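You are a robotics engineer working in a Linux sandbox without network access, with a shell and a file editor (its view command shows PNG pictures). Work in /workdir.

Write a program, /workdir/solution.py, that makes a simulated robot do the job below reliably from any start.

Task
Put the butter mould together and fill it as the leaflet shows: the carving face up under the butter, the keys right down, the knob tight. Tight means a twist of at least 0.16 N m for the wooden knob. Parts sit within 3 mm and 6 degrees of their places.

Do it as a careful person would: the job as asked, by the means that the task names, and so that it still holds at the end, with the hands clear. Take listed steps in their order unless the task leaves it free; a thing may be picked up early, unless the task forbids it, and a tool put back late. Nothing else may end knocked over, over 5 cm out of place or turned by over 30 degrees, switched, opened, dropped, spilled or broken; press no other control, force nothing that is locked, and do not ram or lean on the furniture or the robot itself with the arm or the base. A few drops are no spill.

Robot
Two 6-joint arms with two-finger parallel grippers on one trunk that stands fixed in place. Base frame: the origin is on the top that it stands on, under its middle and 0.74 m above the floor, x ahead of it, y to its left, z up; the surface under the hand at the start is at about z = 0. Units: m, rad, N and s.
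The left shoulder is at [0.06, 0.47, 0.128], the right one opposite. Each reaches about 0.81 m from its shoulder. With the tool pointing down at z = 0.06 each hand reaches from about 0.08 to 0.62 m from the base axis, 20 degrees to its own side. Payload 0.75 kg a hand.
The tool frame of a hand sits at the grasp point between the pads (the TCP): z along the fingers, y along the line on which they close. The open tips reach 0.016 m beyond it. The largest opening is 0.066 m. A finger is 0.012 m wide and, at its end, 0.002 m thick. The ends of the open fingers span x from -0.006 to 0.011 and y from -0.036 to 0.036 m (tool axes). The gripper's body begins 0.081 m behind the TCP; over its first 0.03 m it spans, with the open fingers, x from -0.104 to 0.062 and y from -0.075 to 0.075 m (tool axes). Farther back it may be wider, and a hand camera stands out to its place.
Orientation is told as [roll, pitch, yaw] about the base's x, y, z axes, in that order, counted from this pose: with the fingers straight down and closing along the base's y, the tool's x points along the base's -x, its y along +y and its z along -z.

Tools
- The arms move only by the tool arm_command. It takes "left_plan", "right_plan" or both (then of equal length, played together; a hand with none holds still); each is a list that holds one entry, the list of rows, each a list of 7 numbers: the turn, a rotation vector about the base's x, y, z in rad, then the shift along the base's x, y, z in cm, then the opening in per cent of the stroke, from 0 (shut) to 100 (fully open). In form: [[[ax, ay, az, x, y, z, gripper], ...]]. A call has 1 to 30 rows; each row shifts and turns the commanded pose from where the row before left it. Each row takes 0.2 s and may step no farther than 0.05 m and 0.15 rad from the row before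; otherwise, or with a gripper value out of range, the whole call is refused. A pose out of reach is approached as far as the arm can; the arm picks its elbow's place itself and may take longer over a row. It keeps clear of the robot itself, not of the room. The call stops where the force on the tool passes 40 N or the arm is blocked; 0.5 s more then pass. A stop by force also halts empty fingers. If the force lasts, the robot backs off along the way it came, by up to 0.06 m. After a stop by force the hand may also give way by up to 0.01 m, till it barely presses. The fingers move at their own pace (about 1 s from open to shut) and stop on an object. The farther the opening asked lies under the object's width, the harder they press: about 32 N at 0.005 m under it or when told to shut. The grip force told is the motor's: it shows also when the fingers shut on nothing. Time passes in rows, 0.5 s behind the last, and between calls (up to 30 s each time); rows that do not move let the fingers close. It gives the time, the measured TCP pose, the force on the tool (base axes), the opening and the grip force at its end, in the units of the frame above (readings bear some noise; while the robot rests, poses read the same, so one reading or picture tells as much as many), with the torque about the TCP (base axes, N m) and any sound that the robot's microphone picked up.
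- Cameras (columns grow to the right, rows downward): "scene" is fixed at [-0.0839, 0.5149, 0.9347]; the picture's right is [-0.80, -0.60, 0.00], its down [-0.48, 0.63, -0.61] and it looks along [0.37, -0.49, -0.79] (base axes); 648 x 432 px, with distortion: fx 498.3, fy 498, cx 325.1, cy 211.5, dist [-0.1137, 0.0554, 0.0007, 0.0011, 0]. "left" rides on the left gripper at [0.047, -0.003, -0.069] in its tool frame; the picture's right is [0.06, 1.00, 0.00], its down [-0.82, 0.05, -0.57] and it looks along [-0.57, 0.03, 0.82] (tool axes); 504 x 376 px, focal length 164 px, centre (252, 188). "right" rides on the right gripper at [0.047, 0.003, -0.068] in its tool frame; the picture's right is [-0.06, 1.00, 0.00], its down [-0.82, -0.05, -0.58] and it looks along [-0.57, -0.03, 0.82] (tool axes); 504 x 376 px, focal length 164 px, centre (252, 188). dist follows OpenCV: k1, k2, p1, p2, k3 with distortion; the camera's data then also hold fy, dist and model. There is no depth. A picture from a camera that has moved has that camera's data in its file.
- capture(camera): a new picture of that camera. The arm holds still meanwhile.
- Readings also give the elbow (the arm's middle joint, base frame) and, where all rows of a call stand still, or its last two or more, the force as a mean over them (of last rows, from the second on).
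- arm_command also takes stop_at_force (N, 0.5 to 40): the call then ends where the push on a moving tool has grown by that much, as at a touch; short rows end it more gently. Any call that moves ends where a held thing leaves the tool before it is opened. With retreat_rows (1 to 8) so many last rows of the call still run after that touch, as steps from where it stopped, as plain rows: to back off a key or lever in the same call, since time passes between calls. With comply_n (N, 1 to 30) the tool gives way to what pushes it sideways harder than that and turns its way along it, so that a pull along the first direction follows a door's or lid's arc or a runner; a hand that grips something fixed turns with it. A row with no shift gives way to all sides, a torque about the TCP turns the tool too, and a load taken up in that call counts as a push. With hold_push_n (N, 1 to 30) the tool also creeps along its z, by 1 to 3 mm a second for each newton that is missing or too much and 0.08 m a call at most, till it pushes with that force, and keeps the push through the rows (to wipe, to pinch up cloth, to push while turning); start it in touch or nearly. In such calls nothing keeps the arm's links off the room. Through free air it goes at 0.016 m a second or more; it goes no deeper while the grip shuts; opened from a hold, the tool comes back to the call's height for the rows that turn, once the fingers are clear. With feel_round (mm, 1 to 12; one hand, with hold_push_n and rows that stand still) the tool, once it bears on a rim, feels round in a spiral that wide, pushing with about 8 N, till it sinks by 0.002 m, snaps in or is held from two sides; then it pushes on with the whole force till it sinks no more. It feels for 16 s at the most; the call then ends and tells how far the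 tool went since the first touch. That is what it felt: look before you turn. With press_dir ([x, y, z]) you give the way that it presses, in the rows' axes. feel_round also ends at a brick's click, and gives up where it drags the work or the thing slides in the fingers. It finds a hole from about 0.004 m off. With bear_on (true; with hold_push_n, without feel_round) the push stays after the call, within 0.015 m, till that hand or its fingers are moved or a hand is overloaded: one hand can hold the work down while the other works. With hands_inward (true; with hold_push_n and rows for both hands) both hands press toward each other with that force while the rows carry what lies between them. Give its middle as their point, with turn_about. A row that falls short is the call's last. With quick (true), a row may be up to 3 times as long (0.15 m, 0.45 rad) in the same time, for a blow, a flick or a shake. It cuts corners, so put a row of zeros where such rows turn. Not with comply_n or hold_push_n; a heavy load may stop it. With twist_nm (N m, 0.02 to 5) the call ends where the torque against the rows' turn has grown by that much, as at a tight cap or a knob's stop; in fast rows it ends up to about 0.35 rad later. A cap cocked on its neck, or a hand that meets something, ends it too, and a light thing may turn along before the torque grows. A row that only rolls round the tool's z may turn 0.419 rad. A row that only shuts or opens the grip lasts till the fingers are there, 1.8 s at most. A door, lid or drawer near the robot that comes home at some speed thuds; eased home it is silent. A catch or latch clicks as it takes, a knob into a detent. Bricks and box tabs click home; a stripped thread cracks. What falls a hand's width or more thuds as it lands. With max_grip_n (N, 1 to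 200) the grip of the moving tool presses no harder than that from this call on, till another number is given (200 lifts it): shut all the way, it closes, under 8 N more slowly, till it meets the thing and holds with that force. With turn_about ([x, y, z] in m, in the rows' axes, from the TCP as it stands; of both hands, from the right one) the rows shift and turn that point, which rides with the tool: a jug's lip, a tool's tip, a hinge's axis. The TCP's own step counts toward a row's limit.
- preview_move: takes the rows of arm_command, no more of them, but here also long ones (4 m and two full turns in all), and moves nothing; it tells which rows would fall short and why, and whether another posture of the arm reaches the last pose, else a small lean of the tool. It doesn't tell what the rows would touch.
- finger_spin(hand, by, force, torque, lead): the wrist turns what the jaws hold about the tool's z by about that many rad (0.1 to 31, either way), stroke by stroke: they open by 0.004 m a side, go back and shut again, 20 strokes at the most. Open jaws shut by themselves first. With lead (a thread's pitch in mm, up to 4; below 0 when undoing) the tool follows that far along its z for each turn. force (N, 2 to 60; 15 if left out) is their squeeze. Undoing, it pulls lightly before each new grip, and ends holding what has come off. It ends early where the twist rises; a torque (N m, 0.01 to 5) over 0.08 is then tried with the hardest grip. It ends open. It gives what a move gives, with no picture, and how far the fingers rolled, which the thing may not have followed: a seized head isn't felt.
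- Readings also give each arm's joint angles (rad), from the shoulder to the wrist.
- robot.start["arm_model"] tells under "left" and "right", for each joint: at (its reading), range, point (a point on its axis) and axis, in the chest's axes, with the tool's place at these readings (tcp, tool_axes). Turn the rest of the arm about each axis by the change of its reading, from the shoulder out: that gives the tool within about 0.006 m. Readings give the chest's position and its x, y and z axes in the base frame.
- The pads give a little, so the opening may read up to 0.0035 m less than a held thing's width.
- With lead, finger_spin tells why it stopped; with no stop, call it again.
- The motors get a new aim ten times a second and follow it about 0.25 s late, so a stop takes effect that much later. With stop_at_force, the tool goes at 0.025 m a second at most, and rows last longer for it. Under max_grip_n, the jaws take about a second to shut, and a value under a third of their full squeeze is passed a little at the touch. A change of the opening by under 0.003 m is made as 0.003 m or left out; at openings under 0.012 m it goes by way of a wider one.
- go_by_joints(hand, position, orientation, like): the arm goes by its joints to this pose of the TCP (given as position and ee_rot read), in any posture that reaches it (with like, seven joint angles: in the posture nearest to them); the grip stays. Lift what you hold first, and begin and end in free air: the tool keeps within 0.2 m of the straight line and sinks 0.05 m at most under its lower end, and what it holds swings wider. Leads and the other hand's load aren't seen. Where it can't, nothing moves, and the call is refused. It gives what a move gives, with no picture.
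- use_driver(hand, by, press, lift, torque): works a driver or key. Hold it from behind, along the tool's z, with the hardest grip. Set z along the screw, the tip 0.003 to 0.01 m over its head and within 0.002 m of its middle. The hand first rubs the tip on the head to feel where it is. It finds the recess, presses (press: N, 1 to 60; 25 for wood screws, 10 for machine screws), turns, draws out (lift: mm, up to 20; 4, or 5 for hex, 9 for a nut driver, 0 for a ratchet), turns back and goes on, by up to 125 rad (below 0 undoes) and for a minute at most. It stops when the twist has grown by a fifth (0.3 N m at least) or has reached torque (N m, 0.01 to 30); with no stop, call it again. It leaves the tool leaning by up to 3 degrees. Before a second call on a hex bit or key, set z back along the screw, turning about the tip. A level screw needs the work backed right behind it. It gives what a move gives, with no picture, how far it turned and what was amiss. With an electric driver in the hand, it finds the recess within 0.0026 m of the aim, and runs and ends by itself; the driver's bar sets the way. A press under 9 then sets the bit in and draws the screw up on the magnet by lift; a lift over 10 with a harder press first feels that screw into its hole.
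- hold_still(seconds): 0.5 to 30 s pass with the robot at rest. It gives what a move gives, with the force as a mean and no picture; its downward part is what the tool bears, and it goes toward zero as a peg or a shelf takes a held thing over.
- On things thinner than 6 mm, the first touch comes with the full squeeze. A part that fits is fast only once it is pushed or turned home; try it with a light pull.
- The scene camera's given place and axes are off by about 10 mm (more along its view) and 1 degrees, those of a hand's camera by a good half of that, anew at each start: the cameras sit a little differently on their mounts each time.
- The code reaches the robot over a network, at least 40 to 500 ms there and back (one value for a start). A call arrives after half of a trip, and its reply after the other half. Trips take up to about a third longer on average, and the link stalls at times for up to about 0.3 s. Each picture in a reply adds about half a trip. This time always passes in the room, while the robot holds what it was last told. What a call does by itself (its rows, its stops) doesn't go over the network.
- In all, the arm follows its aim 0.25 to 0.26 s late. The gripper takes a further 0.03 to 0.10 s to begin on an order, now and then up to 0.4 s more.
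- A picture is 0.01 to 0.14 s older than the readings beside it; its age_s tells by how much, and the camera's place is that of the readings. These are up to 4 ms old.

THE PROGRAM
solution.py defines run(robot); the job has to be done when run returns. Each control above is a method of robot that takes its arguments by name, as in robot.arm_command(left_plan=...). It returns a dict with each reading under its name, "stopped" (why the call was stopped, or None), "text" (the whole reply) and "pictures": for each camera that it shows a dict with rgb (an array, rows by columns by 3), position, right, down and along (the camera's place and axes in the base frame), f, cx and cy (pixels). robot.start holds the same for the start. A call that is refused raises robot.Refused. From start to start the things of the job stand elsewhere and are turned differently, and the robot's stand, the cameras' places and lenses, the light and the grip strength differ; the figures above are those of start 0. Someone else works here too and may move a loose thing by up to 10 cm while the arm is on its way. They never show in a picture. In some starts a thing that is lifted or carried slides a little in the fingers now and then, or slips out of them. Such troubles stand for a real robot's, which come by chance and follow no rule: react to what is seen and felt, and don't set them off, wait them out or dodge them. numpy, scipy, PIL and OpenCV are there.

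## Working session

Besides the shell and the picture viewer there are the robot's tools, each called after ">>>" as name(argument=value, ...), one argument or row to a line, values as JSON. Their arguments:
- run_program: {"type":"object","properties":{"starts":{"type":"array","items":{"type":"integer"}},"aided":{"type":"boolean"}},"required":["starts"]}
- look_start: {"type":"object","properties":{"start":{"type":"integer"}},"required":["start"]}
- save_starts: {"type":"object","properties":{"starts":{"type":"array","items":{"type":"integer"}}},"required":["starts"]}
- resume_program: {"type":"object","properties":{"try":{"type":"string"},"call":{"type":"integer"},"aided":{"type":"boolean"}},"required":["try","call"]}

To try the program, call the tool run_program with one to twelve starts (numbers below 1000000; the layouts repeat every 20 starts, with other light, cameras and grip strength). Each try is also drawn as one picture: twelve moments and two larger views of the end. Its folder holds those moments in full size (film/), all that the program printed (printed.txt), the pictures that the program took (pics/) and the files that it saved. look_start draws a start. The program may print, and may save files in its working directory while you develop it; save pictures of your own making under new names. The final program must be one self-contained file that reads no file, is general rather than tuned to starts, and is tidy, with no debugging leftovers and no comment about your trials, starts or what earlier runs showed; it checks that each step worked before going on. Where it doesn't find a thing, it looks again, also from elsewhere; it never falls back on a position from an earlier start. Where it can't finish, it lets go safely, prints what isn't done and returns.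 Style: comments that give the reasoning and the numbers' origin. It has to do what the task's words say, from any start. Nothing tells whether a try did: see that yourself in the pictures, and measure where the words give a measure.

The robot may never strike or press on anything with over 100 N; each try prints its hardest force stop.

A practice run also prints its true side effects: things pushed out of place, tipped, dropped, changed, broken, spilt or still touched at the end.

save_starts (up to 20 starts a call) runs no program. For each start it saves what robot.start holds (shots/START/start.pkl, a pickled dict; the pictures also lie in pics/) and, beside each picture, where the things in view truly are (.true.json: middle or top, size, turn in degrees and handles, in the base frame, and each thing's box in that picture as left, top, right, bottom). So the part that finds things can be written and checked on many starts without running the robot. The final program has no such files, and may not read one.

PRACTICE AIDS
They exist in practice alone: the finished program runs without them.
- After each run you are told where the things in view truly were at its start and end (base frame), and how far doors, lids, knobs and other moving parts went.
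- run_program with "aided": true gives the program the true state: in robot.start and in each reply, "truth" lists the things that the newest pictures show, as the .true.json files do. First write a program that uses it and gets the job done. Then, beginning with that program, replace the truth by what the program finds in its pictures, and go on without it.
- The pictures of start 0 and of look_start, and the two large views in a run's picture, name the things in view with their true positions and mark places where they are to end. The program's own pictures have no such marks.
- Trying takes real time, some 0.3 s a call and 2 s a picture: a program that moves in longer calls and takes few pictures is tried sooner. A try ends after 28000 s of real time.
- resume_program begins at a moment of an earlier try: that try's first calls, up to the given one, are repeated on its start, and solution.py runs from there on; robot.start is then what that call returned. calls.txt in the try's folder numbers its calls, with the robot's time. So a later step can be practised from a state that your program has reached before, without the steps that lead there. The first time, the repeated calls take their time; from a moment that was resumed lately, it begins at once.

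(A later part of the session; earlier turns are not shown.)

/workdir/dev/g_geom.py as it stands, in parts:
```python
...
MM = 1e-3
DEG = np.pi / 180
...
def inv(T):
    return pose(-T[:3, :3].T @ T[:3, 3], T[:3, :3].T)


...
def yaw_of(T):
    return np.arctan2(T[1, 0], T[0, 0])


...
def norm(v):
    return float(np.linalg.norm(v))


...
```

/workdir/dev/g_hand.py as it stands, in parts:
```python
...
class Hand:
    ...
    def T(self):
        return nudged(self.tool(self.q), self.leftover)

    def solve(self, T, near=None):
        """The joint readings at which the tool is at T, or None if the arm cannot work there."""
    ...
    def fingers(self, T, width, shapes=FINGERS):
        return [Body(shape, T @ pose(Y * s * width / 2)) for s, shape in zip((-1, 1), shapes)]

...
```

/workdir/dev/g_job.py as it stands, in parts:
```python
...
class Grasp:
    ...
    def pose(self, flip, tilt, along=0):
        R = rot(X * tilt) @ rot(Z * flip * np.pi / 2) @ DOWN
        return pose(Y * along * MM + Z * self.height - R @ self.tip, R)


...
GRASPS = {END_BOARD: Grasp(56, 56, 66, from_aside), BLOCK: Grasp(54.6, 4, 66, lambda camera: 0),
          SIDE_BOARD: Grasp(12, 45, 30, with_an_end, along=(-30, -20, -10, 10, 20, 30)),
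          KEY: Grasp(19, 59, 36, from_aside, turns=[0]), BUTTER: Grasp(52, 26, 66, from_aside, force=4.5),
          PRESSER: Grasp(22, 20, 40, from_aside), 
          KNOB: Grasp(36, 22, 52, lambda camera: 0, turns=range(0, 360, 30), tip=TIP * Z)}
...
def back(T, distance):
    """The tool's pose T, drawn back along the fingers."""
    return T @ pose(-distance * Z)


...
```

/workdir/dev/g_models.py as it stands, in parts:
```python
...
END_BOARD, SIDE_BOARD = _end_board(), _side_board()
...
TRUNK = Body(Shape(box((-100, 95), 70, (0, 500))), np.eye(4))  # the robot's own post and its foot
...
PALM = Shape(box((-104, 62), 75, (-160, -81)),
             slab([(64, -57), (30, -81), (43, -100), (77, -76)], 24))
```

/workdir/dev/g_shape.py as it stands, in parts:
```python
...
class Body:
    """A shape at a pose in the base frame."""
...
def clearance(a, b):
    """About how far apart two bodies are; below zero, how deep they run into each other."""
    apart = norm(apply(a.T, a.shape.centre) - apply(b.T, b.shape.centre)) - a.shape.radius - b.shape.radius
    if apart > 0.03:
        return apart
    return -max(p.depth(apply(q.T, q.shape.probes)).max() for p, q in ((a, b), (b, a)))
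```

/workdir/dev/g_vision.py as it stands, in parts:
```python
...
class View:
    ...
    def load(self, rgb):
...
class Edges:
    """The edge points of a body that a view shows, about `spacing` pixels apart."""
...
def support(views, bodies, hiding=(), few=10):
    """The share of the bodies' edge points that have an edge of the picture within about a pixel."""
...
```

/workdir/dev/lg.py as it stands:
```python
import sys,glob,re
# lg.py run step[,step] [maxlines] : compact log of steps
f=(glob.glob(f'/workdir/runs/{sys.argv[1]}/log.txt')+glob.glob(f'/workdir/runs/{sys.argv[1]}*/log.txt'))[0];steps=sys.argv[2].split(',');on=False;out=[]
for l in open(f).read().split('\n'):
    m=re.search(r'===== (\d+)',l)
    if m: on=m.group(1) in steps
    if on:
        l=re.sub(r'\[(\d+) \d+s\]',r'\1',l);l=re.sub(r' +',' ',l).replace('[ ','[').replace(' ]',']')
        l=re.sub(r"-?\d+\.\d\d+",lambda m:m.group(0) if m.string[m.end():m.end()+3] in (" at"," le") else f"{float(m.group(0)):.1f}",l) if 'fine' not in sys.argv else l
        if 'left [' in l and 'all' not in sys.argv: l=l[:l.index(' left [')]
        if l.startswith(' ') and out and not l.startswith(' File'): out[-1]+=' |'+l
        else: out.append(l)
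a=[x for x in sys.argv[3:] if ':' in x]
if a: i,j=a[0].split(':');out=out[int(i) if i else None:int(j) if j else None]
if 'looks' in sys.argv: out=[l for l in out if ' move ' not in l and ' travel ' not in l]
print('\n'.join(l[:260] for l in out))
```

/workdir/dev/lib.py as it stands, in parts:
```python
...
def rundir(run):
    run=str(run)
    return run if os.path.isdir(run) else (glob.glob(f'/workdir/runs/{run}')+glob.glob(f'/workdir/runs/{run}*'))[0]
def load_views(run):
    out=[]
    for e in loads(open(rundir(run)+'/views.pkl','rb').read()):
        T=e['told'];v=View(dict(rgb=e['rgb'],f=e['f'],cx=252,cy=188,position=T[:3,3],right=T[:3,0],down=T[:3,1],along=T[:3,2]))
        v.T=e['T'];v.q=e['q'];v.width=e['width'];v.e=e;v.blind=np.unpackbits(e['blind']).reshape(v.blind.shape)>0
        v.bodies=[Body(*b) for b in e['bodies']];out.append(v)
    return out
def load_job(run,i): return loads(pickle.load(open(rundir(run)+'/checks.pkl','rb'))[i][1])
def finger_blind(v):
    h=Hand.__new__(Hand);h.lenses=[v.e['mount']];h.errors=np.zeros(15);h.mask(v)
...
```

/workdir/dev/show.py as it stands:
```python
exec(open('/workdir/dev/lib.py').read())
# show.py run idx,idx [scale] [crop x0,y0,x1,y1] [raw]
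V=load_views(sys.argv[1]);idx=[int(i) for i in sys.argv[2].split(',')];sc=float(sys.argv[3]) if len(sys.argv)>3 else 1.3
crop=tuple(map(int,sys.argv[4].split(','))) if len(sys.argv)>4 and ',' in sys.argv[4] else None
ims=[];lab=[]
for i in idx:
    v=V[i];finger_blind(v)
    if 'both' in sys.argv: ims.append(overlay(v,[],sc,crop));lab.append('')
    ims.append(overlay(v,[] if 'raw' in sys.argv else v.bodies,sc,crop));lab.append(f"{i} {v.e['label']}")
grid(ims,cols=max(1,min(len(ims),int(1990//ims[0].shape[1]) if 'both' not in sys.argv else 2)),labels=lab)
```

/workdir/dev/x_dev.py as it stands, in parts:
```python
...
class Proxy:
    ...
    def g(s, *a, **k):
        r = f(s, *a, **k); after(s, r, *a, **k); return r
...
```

View /workdir/pics/a.png

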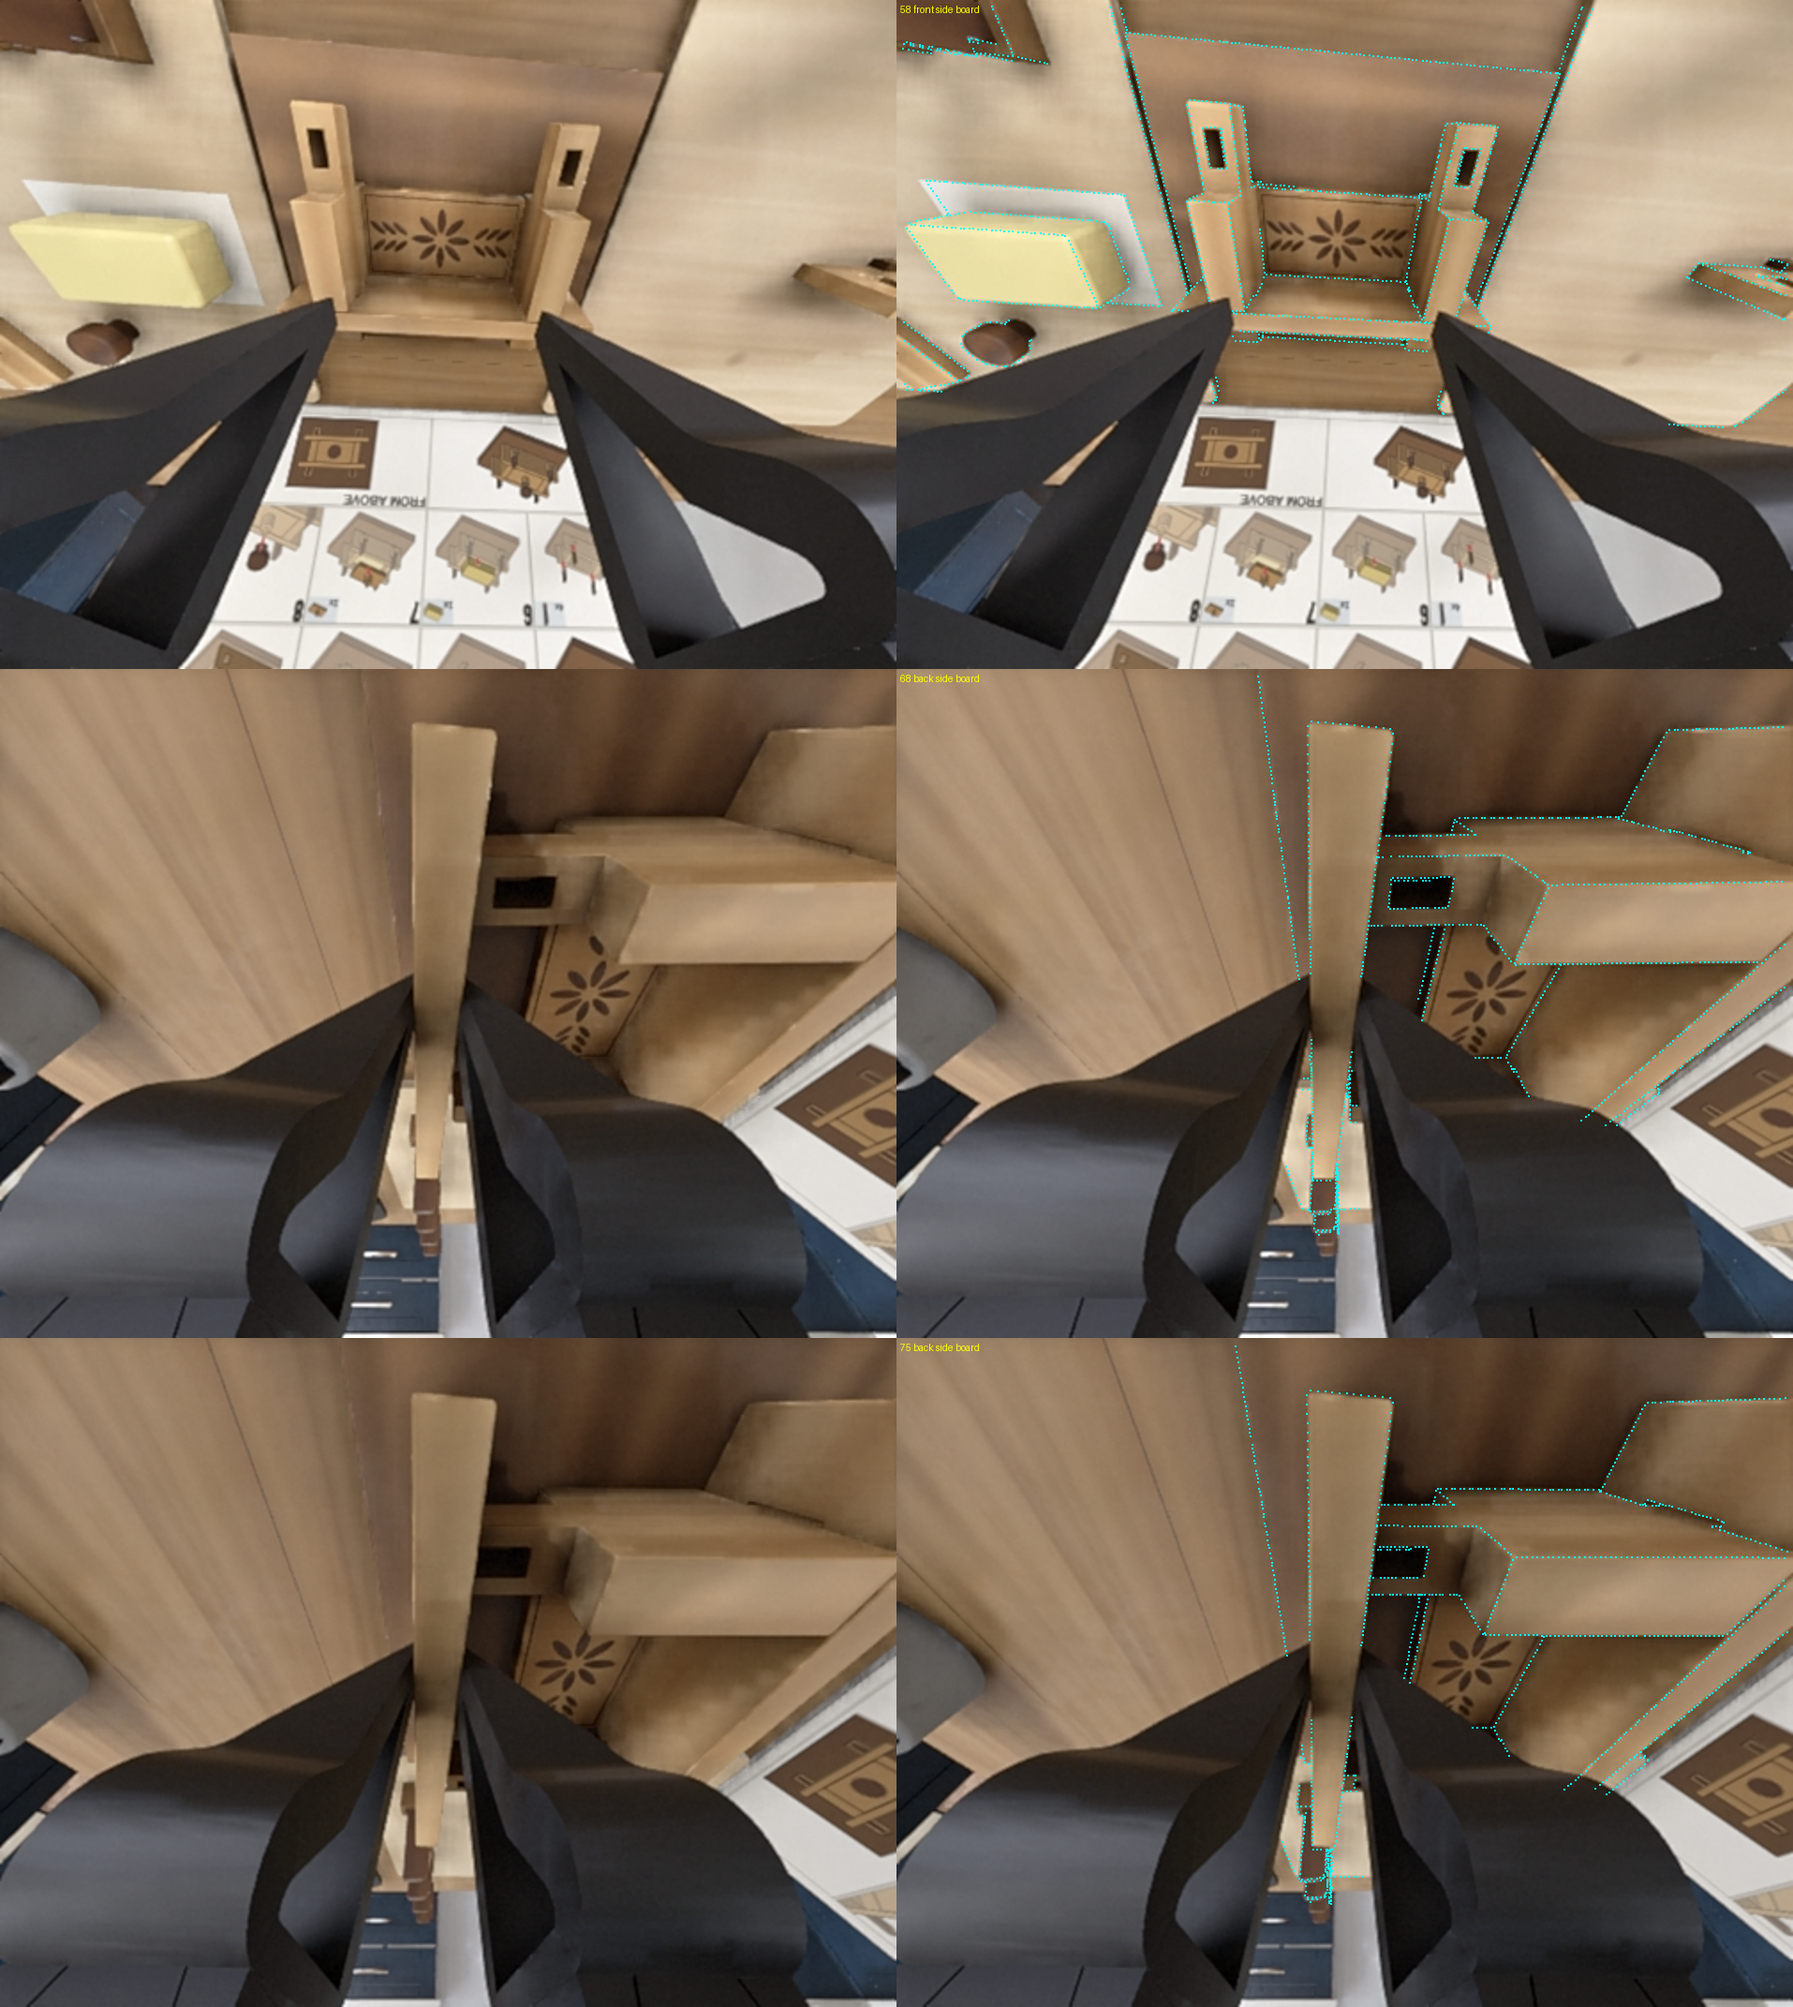

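```bash
cd /workdir && python3 dev/lg.py 029_start6 13 fine 0:50 | cut -c1-230; python3 dev/lg.py 029_start8 13 fine 22:50 | cut -c1-230
```

```text
336 ===== 13 knob
336 plan left knob inf None None
336 plan right knob 0.00 0.0 z [0. 0. -1.] x [-0. 1. 0.]
338 travel r off [0.66 -0.66 -2.72] [-0.21 -0.05 -0.17] q2 1.41 F [-1.1, -0.6, 2.1] tw 0.05 w 51.8
339 look#132 0.78 | knob 0.79 at [137.41 -275.85 -13.31] [-0.17 0.63 -2.31]
340 move r off [0.69 0.95 -1.4] [0.3 0.02 -0.28] q2 1.48 F [1.7, 1.1, 3.1] tw 0.01 w 51.8
341 look#133 0.76 | knob 0.81 at [137.47 -275.83 -13.5] [-0.18 0.64 -2.24]
342 move r off [-0.11 0.2 -0.82] [0.01 0.01 0.14] q2 1.52 F [1.5, 1.3, 2.4] tw -0.01 w 51.8
343 grip 0 -> 0.0346 32.9
344 move r off [0.34 0.32 -2.51] [0.01 -0.01 -0.14] q2 1.47 F [1.3, -0.1, -4.9] tw -0.02 w 34.6
345 true wooden [0.472, -0.26, 0.059] -90.0 0;
345 look#134 0.75 | load 0.80 at [137.92 -275.43 18.76] [0.74 0.69 -2.36] tips [-0.29 2.58 20.5] [-0.85 -0.09 0.11]
346 travel r off [-1.06 -1.97 -4.35] [-0.29 0.04 0.11] q2 1.50 F [-2.0, -6.0, -0.1] tw -0.01 w 34.6
347 true wooden [0.197, -0.026, 0.045] -43.0 1;
347 look#135 0.71 | load 0.69 at [-138.14 -41.05 5.76] [0.47 0.49 45.2] tips [-0.3 2.58 20.5] [-0.86 -0.09 0.11] | e 0.37 at [0.07 0.03 0.01 0.09 0.22 -0.11] | e 0.60 at [0.21 -0.34 0. 0.33 0.5 -0.39]
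348 move r off [-0.16 -0.46 -1.35] [0.01 0.04 -0.07] q2 1.53 F [0.0, 1.1, 3.2] tw -0.00 w 34.6
349 true wooden [0.199, -0.026, 0.024] -43.0 1;
349 look#136 0.72 | load 0.69 at [-136.28 -40.79 -14.86] [0.15 0.18 45.03] tips [-0.3 2.57 20.5] [-0.87 -0.09 0.11] | e 0.37 at [0.06 0.03 0.01 -0.03 0.25 -0.1] | e 0.00 at [0. 0. 0. -0. -0. -0.]
350 move r off [-1.35 -0.25 1.19] [0.35 0.19 0.09] q2 1.54 F [0.6, 0.5, 10.1] tw -0.03 w 34.6
351 true wooden [0.199, -0.026, 0.017] -43.0 1;
351 look#137 0.75 | load 0.69 at [-136.98 -40.7 -21.68] [0.48 0.02 45.13] tips [-0.3 2.57 20.5] [-0.87 -0.1 0.11] | e 0.43 at [0.11 0.05 0.03 -0.03 0.49 -0.19] | e 0.00 at [0. 0. 0. -0. -0. -0.]
352 grip 0.052000000000000005 -> 0.0525 0.2
353 move r off [-0.18 -0.02 -1.38] [0.03 0.09 0.03] q2 1.49 F [0.6, -1.0, -4.8] tw 0.00 w 52.5
354 look#138 0.73 | knob 0.71 at [-135.74 -40.57 -21.91] [0.48 0.07 45.16]
355 travel r off [-0.34 0.17 -1.12] [0.14 -0.15 -0.02] q2 2.11 F [5.5, 1.5, 1.1] tw 0.02 w 52.5
355 plan left knob 0.84 0.0 z [0. 0. -1.] x [-0. 1. 0.]
357 travel l off [-0.04 -1.98 1.65] [-0.78 -0.38 0.13] q2 1.11 F [-1.7, 7.5, -0.4] tw 0.01 w 51.8
358 look#139 0.70 | knob 0.55 at [-135.56 -40.51 -21.8] [0.48 0.08 45.29]
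359 move l off [-0.79 -0.91 -0.81] [-0.36 -0.04 -0.07] q2 1.19 F [0.5, -0.7, 2.9] tw 0.00 w 51.8
360 look#140 0.68 | knob 0.61 at [-135.5 -40.35 -22.1] [0.48 0.07 45.33]
361 move l off [-0.32 -0.31 -0.47] [-0.3 -0.19 -0.15] q2 1.23 F [0.5, -2.4, 3.3] tw -0.01 w 51.8
362 grip 0 -> 0.0346 33.3
363 move l off [-1.16 1.06 -4.2] [0.33 -0.08 -0.01] q2 1.18 F [0.0, 0.1, -5.2] tw -0.02 w 34.6
364 true wooden [0.197, -0.026, 0.048] -43.0 0;
364 look#141 0.65 | load 0.68 at [-137.65 -40.61 8.93] [0.87 -0.17 45.51] tips [0.07 3.81 20.71] [-0.23 0.14 -0.15]
366 travel l off [-0.74 0.67 -0.51] [0.1 -0.12 0.1] q2 0.72 F [-6.5, 11.8, -3.4] tw 0.02 w 34.6
367 true wooden [0.334, 0.015, 0.161] 92.0 1;
367 look#142 0.72 | load 0.79 at [-1.03 0.72 121.74] [-0.13 -0.06 -0.49] tips [-0.06 -4.44 21.66] [0.37 -0.16 -0.01] | e 0.67 at [0.21 -0.01 -0. 0.16 -0.02 -0.16] | e 0.49 at [-0.13 0.15 -0.01 -0.24 -0.18 -0.3]
368 move l off [-0.76 1.01 -4.52] [0.29 0.25 0.11] q2 0.80 F [9.4, -15.3, 3.7] tw -0.02 w 34.6
369 true wooden [0.334, 0.013, 0.136] 91.0 1;
369 look#143 0.74 | load 0.77 at [-1. -1.44 96.64] [0.29 0.2 -0.59] tips [-0.05 -4.43 21.65] [0.37 -0.16 -0.01] | e 0.75 at [0.19 -0.52 0.01 -0.08 -0.04 -0.22] | e 0.29 at [-0.1 0.08 0. -0.23 -0.17 0.31]
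370 move l off [-0.73 0.03 2.54] [-0.47 -0.24 -0.02] q2 0.85 F [9.2, -15.0, 5.3] tw 0.01 w 34.6
371 true wooden [0.334, 0.012, 0.131] 91.0 1;
371 look#144 0.71 | load 0.75 at [-1.08 -2.36 92.4] [-0.41 -0.31 -0.71] tips [-0.04 -4.42 21.65] [0.36 -0.16 -0.01] | e 0.72 at [0.21 -0.32 -0. 0.04 -0.09 -0.01] | e 0.31 at [-0.08 0.06 0. -0.06 -0.23 0.38]
372 move l off [-1.53 0.41 0.16] [-0.29 -0.12 0.01] q2 0.81 F [-8.0, 14.0, -5.3] tw -0.04 w 34.6
373 move l off [-1.11 -1.14 0.73] [-0.35 -0.11 -0.04] q2 0.84 F [3.9, -8.6, 14.2] tw -0.02 w 34.6
374 look#145 0.71 | load 0.76 at [-0.6 -3.99 90.6] [-0.38 -0.21 -0.75] tips [-0.04 -4.42 21.65] [0.36 -0.16 -0.01] | e 0.74 at [0.11 0.01 -0.01 0.43 0.04 -0.07] | e 0.35 at [-0.16 0.03 0.01 -0.15 -0.41 0.11]
374 entered [0. -0. 0.]
375 grip 0 -> 0.0349 14.1
377 move l off [-1.54 -0.44 3.98] [-0.62 -0.34 0.39] q2 0.87 F [7.1, -12.7, 6.2] tw -0.04 w 34.9
379 move r off [-0.48 1.17 -2.44] [-0.19 0.09 -0.06] q2 1.43 F [0.2, -0.3, -5.4] tw -0.00 w 52.0
380 look#146 0.66 | knob 0.62 at [-135.61 -36.78 -21.23] [0.35 -0.15 45.33]
381 travel r off [-0.45 2.08 -0.82] [0.17 -0.13 -0.1] q2 2.11 F [5.6, 0.2, 1.8] tw 0.02 w 52.0
381 plan left knob 0.23 3.141592653589793 z [0. 0. -1.] x [-0. -1. 0.]
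383 travel l off [-0.95 -2.4 3.83] [-1.03 -0.4 0.05] q2 1.16 F [-0.4, 1.3, 2.0] tw -0.01 w 52.0
384 look#147 0.65 | knob 0.46 at [-135.6 -36.94 -21.41] [0.35 -0.18 45.26]
385 move l off [-0.57 -1.49 1.6] [-0.41 -0.1 0.04] q2 1.23 F [0.5, -2.2, 3.9] tw -0.01 w 52.0
386 look#148 0.65 | knob 0.52 at [-136.09 -37.17 -21.28] [0.34 -0.2 45.21]
387 move l off [-0.93 -0.21 0.32] [-0.26 -0.07 0.24] q2 1.28 F [-0.1, -0.9, 3.0] tw -0.00 w 52.0
388 grip 0 -> 0.034 33.4
389 move l off [-1.21 0.95 -3.75] [0.3 0.06 -0.04] q2 1.23 F [-0.1, 0.3, -5.2] tw -0.00 w 34.0
390 look#149 0.65 | load 0.66 at [-137.19 -36.85 9.02] [1.49 -0.25 45.01] tips [0.28 -4.53 22.76] [1.08 -0.19 0.02]
392 travel l off [-0.65 -1.05 -1.47] [-0.11 -0.1 0.04] q2 0.68 F [3.2, -5.1, 3.7] tw 0.04 w 34.0
393 true wooden [0.335, 0.013, 0.161] 124.0 1;
393 look#150 0.67 | load 0.75 at [-1.31 -1.96 121.63] [-1.78 0.02 -0.33] tips [0.32 -5.12 23.73] [2.5 -0.23 0.01] | e 0.62 at [-0.18 -0.39 0. 0.63 -0.17 -0.11] | e 0.00 at [-0. 0. 0. -0. -0. 0.]
394 move l off [-0.59 0.67 -4.57] [0.34 0.07 0.06] q2 0.74 F [-8.8, 15.3, -5.8] tw -0.03 w 34.0
395 true wooden [0.335, 0.014, 0.136] 124.0 3;
395 look#151 0.68 | load 0.77 at [-0.88 0.96 96.53] [0.2 0.05 0.09] tips [0.3 -5.17 23.79] [2.5 -0.23 0.01] | e 0.67 at [-0.24 0.02 -0.07 -0.02 0.2 -0.17] | e 0.14 at [0. 0.03 0. -0.13 -0.02 0.06]
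396 move l off [1.03 -0.82 -1.09] [-0.27 -0.23 0.18] q2 0.77 F [7.1, -10.0, 13.3] tw -0.00 w 34.0
397 true wooden [0.336, 0.011, 0.128] 124.0 0;
397 look#152 0.65 | load 0.74 at [0.67 -1.29 88.65] [-0.03 -0.24 0.05] tips [0.31 -5.17 23.79] [2.5 -0.23 0.01] | e 0.49 at [-0. -0.15 -0.05 -0.22 -0.08 0.1] | e 0.45 at [0.13 0.1 -0. -0.43 0.04 0.46]
397 entered [0. 0. 0.]
398 grip 0 -> 0.0345 14.6
400 move l off [0.39 -0.41 3.06] [-0.53 -0.31 0.58] q2 0.88 F [7.0, -9.7, 4.0] tw -0.04 w 34.5
401 grip 0.052000000000000005 -> 0.0525 0.1
403 move l off [-1.44 -0.42 -4.42] [0.65 0.38 -0.21] q2 0.87 F [-5.6, 9.2, -4.5] tw 0.02 w 52.5
404 true wooden [0.336, 0.013, 0.127] -173.0 0;
404 look#153 0.69 | s 0.84 at [0.97 -0.08 0.02 0.23 0.38 -0.25] | s 0.84 at [-0.49 0.26 -0.03 0.28 -1.13 -0.22] | k 0.47 at [0.02 -0.04 -0.01 0.18 0.03 -0.03] | k 0.50 at [0.05 -0.02 -0.01 0.01 0.17 0.03] | k 0.49 at [0.23 -0.3 0.
```

```bash
cd /workdir && python3 dev/show.py 029_start6 143,145 1.9 both; python3 - <<'EOF'
exec(open('/workdir/dev/lib.py').read())
for r,I in (('029_start6',(131,142,143,144,145)),('029_start8',(150,151,152,153))):
  V=load_views(r)
  for i in I:
    v=V[i];P=v.bodies[0].T
    print(i,[(t['name'][:6],t['centre'],t['yaw'],t['tilt'],t['foot_top_z']) for t in v.e['truth'] if t['name'] in('presser plate','wooden knob')],[(b.name,(inv(P)@b.T)[:3,3]/MM-[0,0,22]) for b in v.bodies if b.name in('presser','knob')])
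EOF
```

```text
131 [('presse', [0.335, 0.016, 0.094], 90.0, 0, [0.072, 0.116]), ('wooden', [0.472, -0.26, 0.027], -90.0, 0, [0.01, 0.043])] [('presser', array([-0.63,  1.12, 50.16])), ('knob', array([ 137.47, -275.51,  -12.75]))]
142 [('presse', [0.335, 0.016, 0.094], 90.0, 0, [0.072, 0.116]), ('wooden', [0.334, 0.015, 0.161], 92.0, 1, [0.144, 0.178])] [('presser', array([-0.28, -0.93, 50.05])), ('knob', array([ -1.03,   0.72, 121.74]))]
143 [('presse', [0.335, 0.016, 0.094], 90.0, 0, [0.072, 0.116]), ('wooden', [0.334, 0.013, 0.136], 91.0, 1, [0.119, 0.152])] [('presser', array([-0.4 , -1.27, 50.49])), ('knob', array([-1.  , -1.44, 96.64]))]
144 [('presse', [0.335, 0.016, 0.093], 90.0, 0, [0.071, 0.115]), ('wooden', [0.334, 0.012, 0.131], 91.0, 1, [0.115, 0.148])] [('presser', array([-0.3 , -1.2 , 50.18])), ('knob', array([-1.08, -2.36, 92.4 ]))]
145 [('presse', [0.335, 0.015, 0.091], 90.0, 0, [0.069, 0.113]), ('wooden', [0.334, 0.011, 0.129], 91.0, 1, [0.113, 0.146])] [('presser', array([ 0.11, -1.23, 49.28])), ('knob', array([-0.6 , -3.99, 90.6 ]))]
150 [('presse', [0.336, 0.014, 0.094], 90.0, 0, [0.072, 0.116]), ('wooden', [0.335, 0.013, 0.161], 124.0, 1, [0.144, 0.177])] [('presser', array([ 0.18, -0.28, 49.67])), ('knob', array([ -1.31,  -1.96, 121.63]))]
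151 [('presse', [0.336, 0.014, 0.094], 90.0, 0, [0.072, 0.116]), ('wooden', [0.335, 0.014, 0.136], 124.0, 3, [0.118, 0.153])] [('presser', array([ 0.14, -1.  , 50.22])), ('knob', array([-0.88,  0.96, 96.53]))]
152 [('presse', [0.336, 0.012, 0.094], 90.0, 0, [0.071, 0.116]), ('wooden', [0.336, 0.011, 0.128], 124.0, 0, [0.111, 0.144])] [('presser', array([ 0.38, -0.79, 50.2 ])), ('knob', array([ 0.67, -1.29, 88.65]))]
153 [('presse', [0.336, 0.013, 0.094], 88.0, 0, [0.072, 0.116]), ('wooden', [0.336, 0.013, 0.127], -173.0, 0, [0.111, 0.144])] [('presser', array([-0.09, -0.5 , 50.91])), ('knob', array([-0.08, -0.25, 87.63]))]
```

View /workdir/pics/a.png

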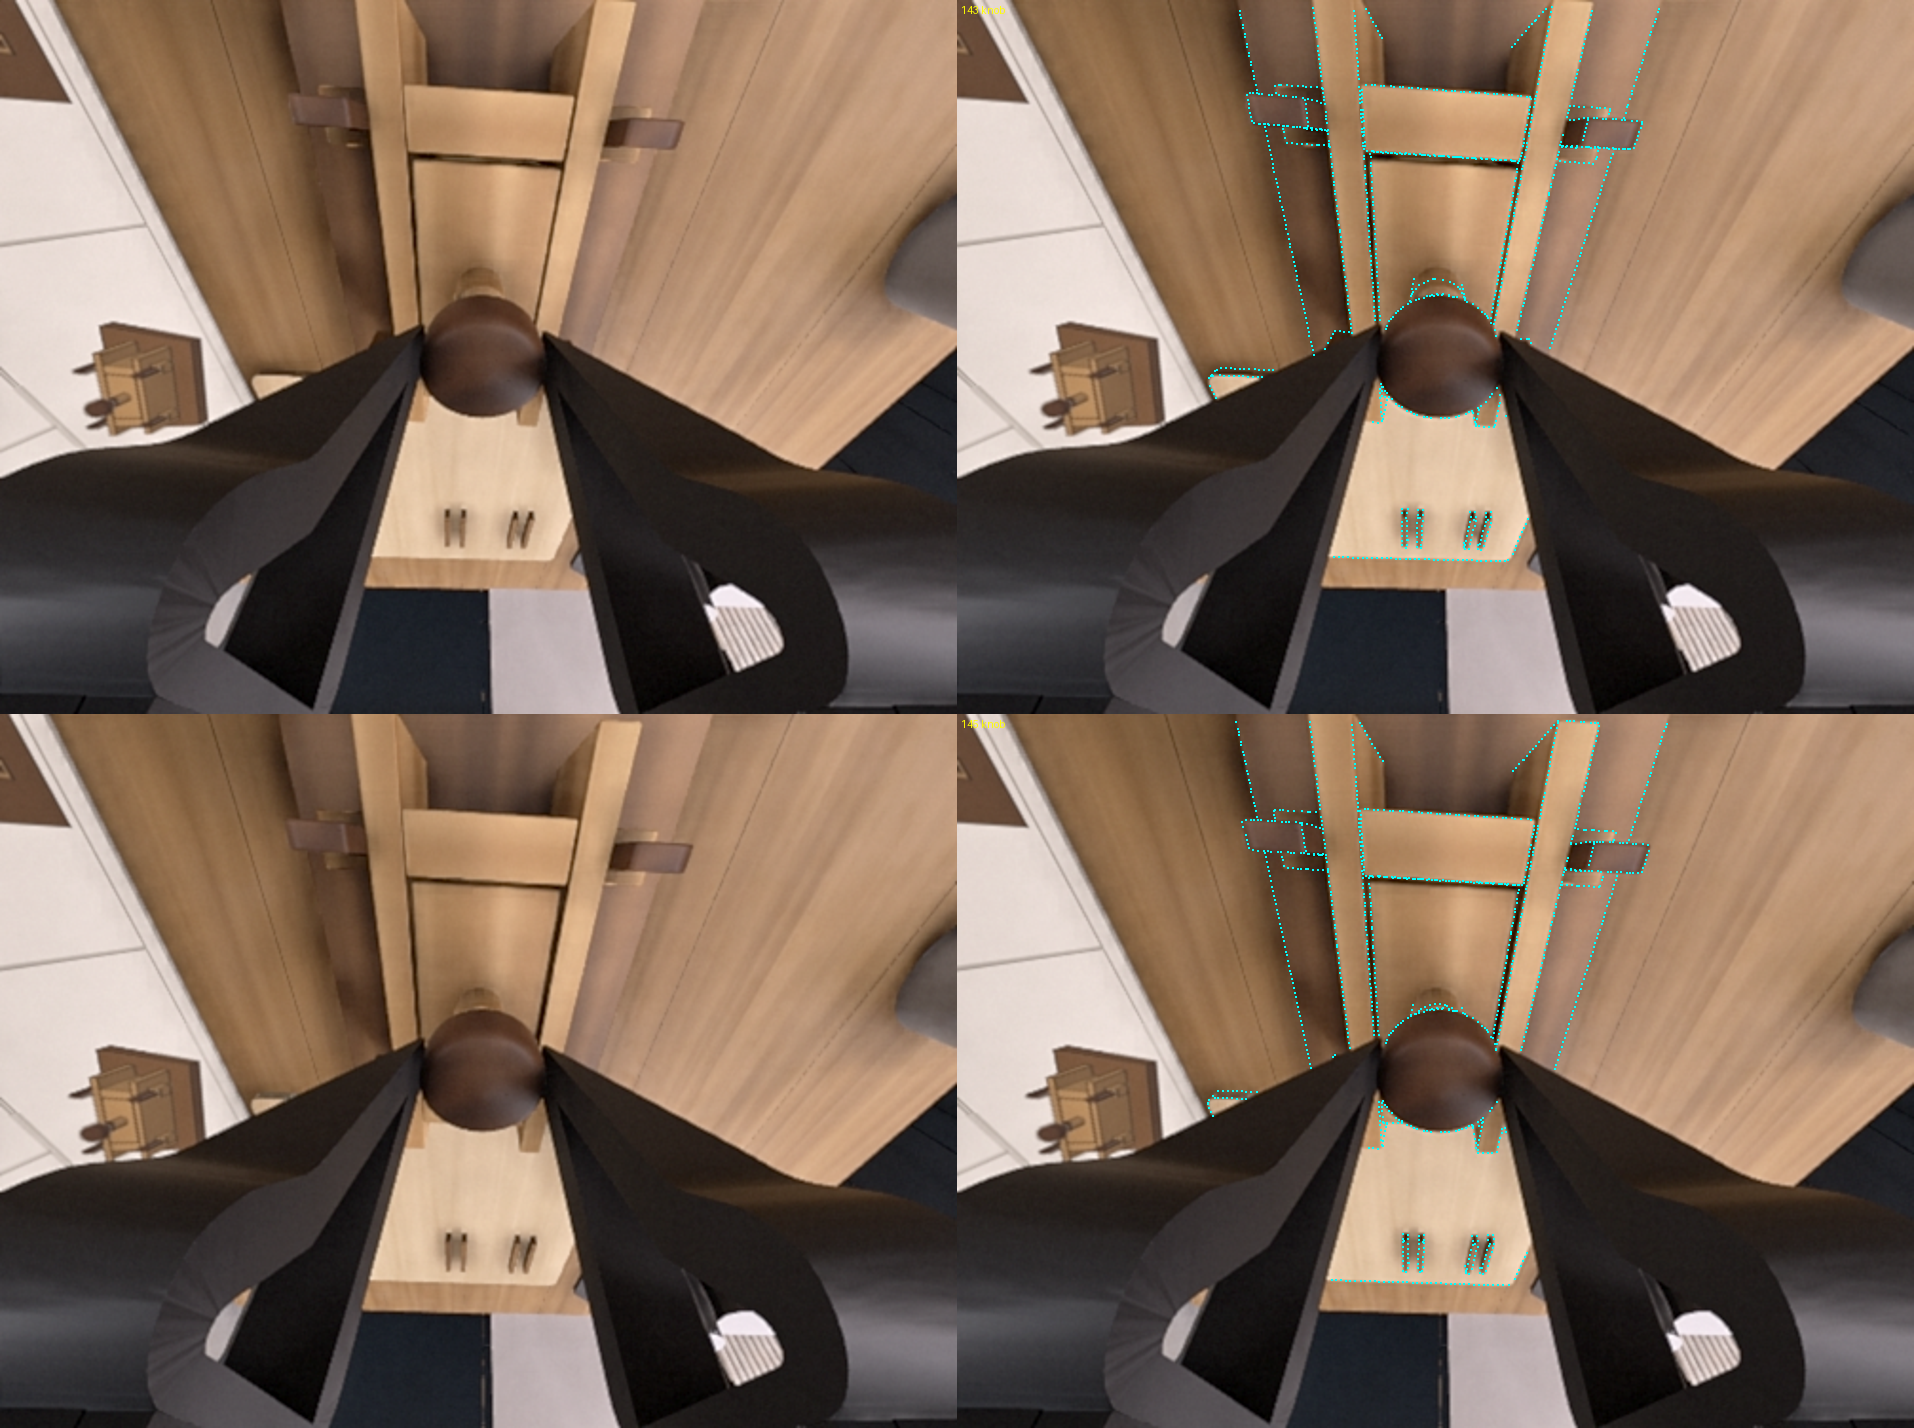

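```bash
cd /workdir && grep -A14 -i "side effect\|at its end\|pushed out" runs/029_start6/printed.txt | head -30; cat > dev/t16.py <<'EOF'
exec(open('/workdir/dev/lib.py').read())
import collections
S=collections.defaultdict(list)
for s in (8,10,11,15,6,9,2,3):
    V=load_views(f'029_start{s}')
    for i,v in enumerate(V):
        if v.e['load'] is not None or 'glance' in v.e['label'] or v.width<0.06: continue
        P=v.bodies[0].T
        if norm((inv(P)@v.T)[:2,3])>0.16: continue
        if v.T[2,3]<0.19: continue
        finger_blind(v)
        o=[]
        for b in v.bodies[1:]:
            p=(inv(P)@b.T)[:3,3]
            if abs(p[0])<0.06 and abs(p[1])<0.07:
                others=[x for x in v.bodies if x is not b];n=len(Edges(v,b,others));sc=support([v],[b],others)
                o.append(f'{b.name[0]}{n}:{sc:.2f}')
        print(s,i,v.e['label'][:10],f'P{support([v],[v.bodies[0]],v.bodies[1:]):.2f}',*o)
EOF
python3 dev/t16.py
```

```text
8 27 far end bo P0.72 e228:0.78
8 36 near end b P0.67 e229:0.80 e230:0.77
8 46 carved blo P0.69 e222:0.80 e224:0.75 c125:0.74
8 58 front side P0.73 s104:0.69 e199:0.77 e195:0.72 c92:0.51
8 80 back side  P0.68 s102:0.69 s283:0.76 e165:0.76 e160:0.70 c64:0.45
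8 90 key P0.71 s118:0.75 s333:0.76 k32:0.60 e188:0.73 e154:0.73 c70:0.36
8 103 key P0.69 s117:0.72 s292:0.78 k34:0.48 k65:0.70 e192:0.71 e137:0.68 c72:0.43
8 113 key P0.68 s114:0.72 s307:0.73 k33:0.56 k65:0.73 k39:0.52 e185:0.73 e139:0.68 c72:0.37
8 123 key P0.70 s117:0.73 s269:0.71 k29:0.51 k71:0.70 k38:0.55 k68:0.60 e142:0.71 e135:0.70 c72:0.40
8 131 butter P0.70 s114:0.77 s260:0.76 k33:0.55 k70:0.71 k37:0.56 k75:0.64 e139:0.70 e134:0.71 c0:0.00 b153:0.83
8 139 presser P0.72 s103:0.80 s266:0.74 k38:0.54 k69:0.72 k37:0.52 k71:0.65 e133:0.74 e123:0.71 c0:0.00 b1:0.08 p265:0.82
10 27 far end bo P0.80 e227:0.81
10 36 near end b P0.75 e223:0.82 e215:0.80
10 46 carved blo P0.74 e213:0.82 e219:0.78 c100:0.77
10 59 front side P0.77 s102:0.74 e196:0.77 e189:0.75 c102:0.63
10 72 back side  P0.72 s101:0.72 s277:0.81 e160:0.77 e160:0.74 c57:0.47
10 82 key P0.76 s108:0.71 s279:0.83 k20:0.54 e156:0.75 e136:0.76 c52:0.45
10 93 key P0.76 s106:0.72 s261:0.82 k21:0.53 k59:0.64 e153:0.75 e117:0.71 c60:0.43
10 103 key P0.75 s103:0.73 s258:0.83 k22:0.50 k57:0.61 k25:0.56 e147:0.75 e107:0.70 c57:0.46
10 114 key P0.76 s106:0.71 s240:0.82 k23:0.55 k57:0.64 k26:0.54 k58:0.67 e116:0.75 e116:0.71 c53:0.47
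10 122 butter P0.74 s102:0.79 s229:0.80 k21:0.48 k58:0.66 k27:0.51 k55:0.65 e120:0.75 e114:0.73 c0:0.00 b154:0.82
10 130 presser P0.76 s99:0.79 s231:0.80 k23:0.51 k57:0.62 k26:0.58 k56:0.66 e118:0.75 e119:0.73 c0:0.00 b0:0.00 p192:0.82
11 26 far end bo P0.82 e224:0.82
11 34 near end b P0.77 e222:0.83 e222:0.80
11 44 carved blo P0.77 e219:0.83 e220:0.79 c95:0.80
11 57 front side P0.79 s107:0.76 e194:0.82 e192:0.77 c129:0.71
11 70 back side  P0.76 s107:0.77 s295:0.79 e161:0.78 e158:0.74 c65:0.54
11 80 key P0.69 s123:0.76 s236:0.86 k39:0.62 e206:0.76 e178:0.74 c77:0.52
11 90 key P0.66 s124:0.76 s346:0.87 k40:0.64 k91:0.76 e214:0.75 e140:0.72 c77:0.41
11 100 key P0.68 s122:0.76 s218:0.85 k40:0.49 k41:0.58 k84:0.73 e192:0.77 e145:0.69 c75:0.46
11 110 key P0.63 s121:0.76 s216:0.85 k39:0.56 k75:0.63 k39:0.56 k96:0.76 e147:0.72 e153:0.71 c77:0.46
11 118 butter P0.71 s118:0.79 s212:0.83 k39:0.54 k77:0.62 k40:0.60 k75:0.71 e132:0.71 e148:0.72 c0:0.00 b162:0.63
11 127 presser P0.66 s109:0.81 s212:0.84 k41:0.54 k75:0.61 k40:0.62 k83:0.75 e149:0.76 e146:0.69 c1:0.00 b3:0.14 p278:0.81
15 26 far end bo P0.79 e257:0.84
15 34 near end b P0.75 e258:0.84 e241:0.81
15 44 carved blo P0.77 e256:0.84 e239:0.82 c110:0.80
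15 58 front side P0.79 s120:0.79 e221:0.82 e211:0.81 c130:0.71
15 70 back side  P0.78 s120:0.81 s315:0.84 e184:0.80 e174:0.80 c67:0.44
15 81 key P0.76 s114:0.72 s266:0.81 k13:0.38 e146:0.76 e137:0.75 c61:0.47
15 91 key P0.75 s112:0.77 s244:0.82 k59:0.71 k12:0.36 e149:0.80 e117:0.69 c59:0.46
15 101 key P0.76 s108:0.77 s245:0.83 k59:0.69 k28:0.48 k13:0.38 e146:0.75 e114:0.72 c60:0.45
15 115 key P0.74 s107:0.76 s233:0.83 k54:0.70 k27:0.52 k14:0.40 k60:0.57 e109:0.73 e112:0.72 c59:0.50
15 123 butter P0.75 s111:0.75 s234:0.83 k55:0.69 k29:0.58 k11:0.30 k56:0.55 e106:0.74 e113:0.69 c0:0.00 b125:0.80
15 131 presser P0.74 s105:0.77 s233:0.81 k58:0.67 k28:0.47 k10:0.40 k57:0.55 e109:0.76 e107:0.71 c0:0.00 b0:0.00 p182:0.81
6 26 far end bo P0.75 e220:0.82
6 37 near end b P0.75 e221:0.82 e217:0.79
6 47 carved blo P0.77 e217:0.83 e219:0.76 c111:0.70
6 60 front side P0.77 s134:0.67 e197:0.78 e192:0.77 c100:0.72
6 74 back side  P0.74 s132:0.68 s288:0.80 e165:0.78 e156:0.74 c57:0.37
6 84 key P0.73 s107:0.74 s298:0.80 k25:0.52 e168:0.76 e164:0.78 c59:0.39
6 95 key P0.72 s104:0.73 s290:0.82 k24:0.53 k66:0.67 e173:0.79 e129:0.73 c60:0.41
6 105 key P0.73 s108:0.71 s274:0.78 k21:0.52 k66:0.70 k38:0.56 e170:0.77 e119:0.71 c54:0.36
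6 115 key P0.74 s106:0.73 s264:0.81 k23:0.51 k62:0.67 k38:0.56 k63:0.68 e132:0.75 e130:0.73 c66:0.46
6 123 butter P0.72 s100:0.79 s265:0.81 k25:0.52 k61:0.66 k38:0.54 k64:0.65 e127:0.75 e124:0.73 c0:0.00 b167:0.83
6 131 presser P0.73 s93:0.81 s267:0.78 k24:0.53 k61:0.64 k37:0.57 k63:0.68 e124:0.77 e120:0.72 c0:0.00 b1:0.08 p251:0.85
9 27 far end bo P0.78 e232:0.80
9 36 near end b P0.74 e231:0.81 e216:0.85
9 46 carved blo P0.74 e225:0.81 e213:0.83 c113:0.69
9 58 front side P0.76 s109:0.72 e198:0.78 e206:0.80 c123:0.58
9 74 back side  P0.73 s111:0.72 s294:0.82 e163:0.74 e164:0.78 c64:0.48
9 85 key P0.76 s109:0.77 s320:0.82 k18:0.46 e172:0.79 e160:0.72 c72:0.48
9 99 key P0.74 s108:0.78 s280:0.80 k19:0.47 k62:0.64 e169:0.78 e126:0.70 c72:0.50
9 109 key P0.76 s108:0.76 s293:0.78 k17:0.51 k64:0.68 k36:0.55 e150:0.78 e111:0.71 c70:0.49
9 122 key P0.73 s109:0.76 s239:0.76 k23:0.51 k62:0.67 k38:0.53 k65:0.68 e124:0.71 e121:0.72 c62:0.50
9 130 butter P0.75 s103:0.58 s253:0.77 k15:0.50 k63:0.68 k36:0.59 k70:0.69 e121:0.72 e117:0.68 c0:0.00 b170:0.43
9 139 presser P0.73 s96:0.83 s263:0.79 k26:0.49 k63:0.65 k38:0.53 k64:0.68 e128:0.76 e121:0.75 c0:0.00 b0:0.00 p255:0.80
2 27 far end bo P0.80 e232:0.83
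2 35 near end b P0.74 e232:0.84 e218:0.80
2 45 carved blo P0.76 e224:0.83 e214:0.79 c100:0.76
2 58 front side P0.77 s129:0.70 e197:0.80 e193:0.77 c109:0.67
3 28 far end bo P0.81 e238:0.81
3 37 near end b P0.78 e223:0.81 e247:0.80
3 47 carved blo P0.78 e218:0.80 e240:0.82 c117:0.80
3 62 front side P0.81 s118:0.78 e212:0.78 e209:0.79 c121:0.68
3 78 back side  P0.79 s302:0.84 s110:0.80 e177:0.76 e174:0.75 c69:0.60
3 88 key P0.75 s253:0.34 s106:0.76 k15:0.11 e162:0.70 e138:0.67 c46:0.62
3 98 key P0.75 s247:0.37 s107:0.75 k11:0.17 k57:0.34 e151:0.74 e108:0.61 c52:0.58
3 108 key P0.78 s226:0.78 s106:0.73 k12:0.16 k58:0.35 k26:0.54 e146:0.73 e119:0.71 c45:0.45
3 118 key P0.77 s216:0.75 s103:0.77 k13:0.08 k52:0.61 k26:0.57 k50:0.63 e110:0.74 e112:0.70 c44:0.60
3 126 butter P0.78 s211:0.75 s100:0.54 k10:0.09 k57:0.30 k27:0.50 k51:0.65 e112:0.56 e103:0.67 c1:0.00 b107:0.58
3 136 presser P0.76 s219:0.77 s96:0.77 k10:0.19 k51:0.65 k27:0.51 k51:0.59 e101:0.44 e109:0.68 c0:0.00 b2:0.10 p220:0.81
```

```bash
cd /workdir && cat > /tmp/t.py <<'EOF'
exec(open('/workdir/dev/lib.py').read())
import pickle
C=pickle.load(open(rundir('029_start0')+'/checks.pkl','rb'));print(C.keys())
job=load_job('029_start0',max(C));h=job.left
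for b in job.ends: print(b.T[:3,3],yaw_of(b.T)/DEG,b.home is None)
b=[b for b in job.ends if b.home is None][0];g=GRASPS[END_BOARD]
for turn in (0,180):
  for tilt in (-45,-30,-15,0,15,30,45):
    T=b.T@pose(yaw=turn*DEG)@g.pose(1,tilt*DEG);o=[]
    for P in (T,back(T,0.06)):
        q=h.solve(P);gr=[*h.fingers(P,0.066),Body(PALM,P)]
        room=min((clearance(a,x)/MM,x.name,i) for i,a in enumerate(gr) for x in (*job.bodies,job.leaflet,TRUNK) if x is not b)
        o+=[q,room]
    print(turn,tilt,T[:3,0],*o)
EOF
python3 /tmp/t.py; ls shots/0/pics
```

```text
dict_keys([0, 1, 2])
[ 0.34 -0.15  0.01] -1.0721238663540709 False
[0.16 0.07 0.  ] 8.586482812752257 True
0 -45 [ 0.1  -0.69  0.71] [ 1.28 -0.03  2.45  2.16  0.12  0.85] (np.float64(14.69017960620557), '', 1) [ 1.25 -0.29  2.53  0.75  0.16  2.25] (np.float64(35.46954483050825), 'side board', 2)
0 -30 [ 0.13 -0.85  0.51] [1.3  0.   2.25 0.14 0.37 2.89] (np.float64(-5.989920991046893), '', 2) [ 1.29 -0.2   2.27  0.1   0.55  2.92] (np.float64(18.30040246047339), '', 2)
0 -15 [ 0.14 -0.95  0.27] [1.32 0.1  2.03 0.01 0.75 3.01] (np.float64(-9.301123095681387), '', 1) [ 1.31 -0.03  1.98  0.01  0.93  3.02] (np.float64(-7.9742613725053975), '', 2)
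0 0 [ 0.15 -0.99  0.01] None (np.float64(-10.718021389215682), '', 1) None (np.float64(-10.843016503015514), '', 1)
0 15 [ 0.15 -0.96 -0.25] None (np.float64(-9.287359598310827), '', 1) None (np.float64(-9.49998633431398), '', 1)
0 30 [ 0.13 -0.86 -0.49] None (np.float64(-9.184699068244859), '', 1) None (np.float64(-7.306753350909218), '', 2)
0 45 [ 0.11 -0.71 -0.7 ] None (np.float64(-6.703423288978938), '', 2) None (np.float64(-2.0403829416427155), '', 2)
180 -45 [-0.11  0.71  0.7 ] [ 1.35  0.87  0.95 -0.07  2.11 -0.08] (np.float64(-5.3565948192004775), '', 0) None (np.float64(0.8226301806262548), '', 0)
180 -30 [-0.13  0.86  0.49] [ 1.35  0.65  1.24 -0.06  1.78 -0.07] (np.float64(-7.952483132527638), '', 0) [ 1.35  0.73  0.91 -0.06  2.03 -0.08] (np.float64(-3.6627548355967487), '', 0)
180 -15 [-0.15  0.96  0.25] [ 1.34  0.45  1.5  -0.04  1.45 -0.08] (np.float64(-9.085839875098186), '', 0) [ 1.34  0.44  1.31 -0.04  1.65 -0.08] (np.float64(-8.557394615270608), '', 0)
180 0 [-0.15  0.99 -0.01] [ 1.33  0.27  1.76 -0.02  1.12 -0.09] (np.float64(-10.718021389215668), '', 0) [ 1.33  0.2   1.65 -0.02  1.3  -0.09] (np.float64(-10.843016503015502), '', 0)
180 15 [-0.14  0.95 -0.27] [ 1.32  0.12  2.    0.01  0.76 -0.13] (np.float64(-10.724271144905664), '', 0) [ 1.31 -0.01  1.95  0.01  0.94 -0.12] (np.float64(-8.030509173715311), '', 2)
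180 30 [-0.13  0.85 -0.51] [ 1.3   0.01  2.23  0.13  0.39 -0.24] (np.float64(-7.943012594055401), '', 2) [ 1.29 -0.19  2.24  0.09  0.57 -0.21] (np.float64(-7.968011616815387), '', 2)
180 45 [-0.1   0.69 -0.71] [ 1.28 -0.03  2.43  1.98  0.1  -2.1 ] (np.float64(-6.883935850568124), '', 2) [ 1.26 -0.28  2.51  0.66  0.18 -0.8 ] (np.float64(23.897119348242555), '', 2)
000_left.json
000_left.png
000_left.true.json
000_right.json
000_right.png
000_right.true.json
000_scene.json
000_scene.png
000_scene.true.json
```

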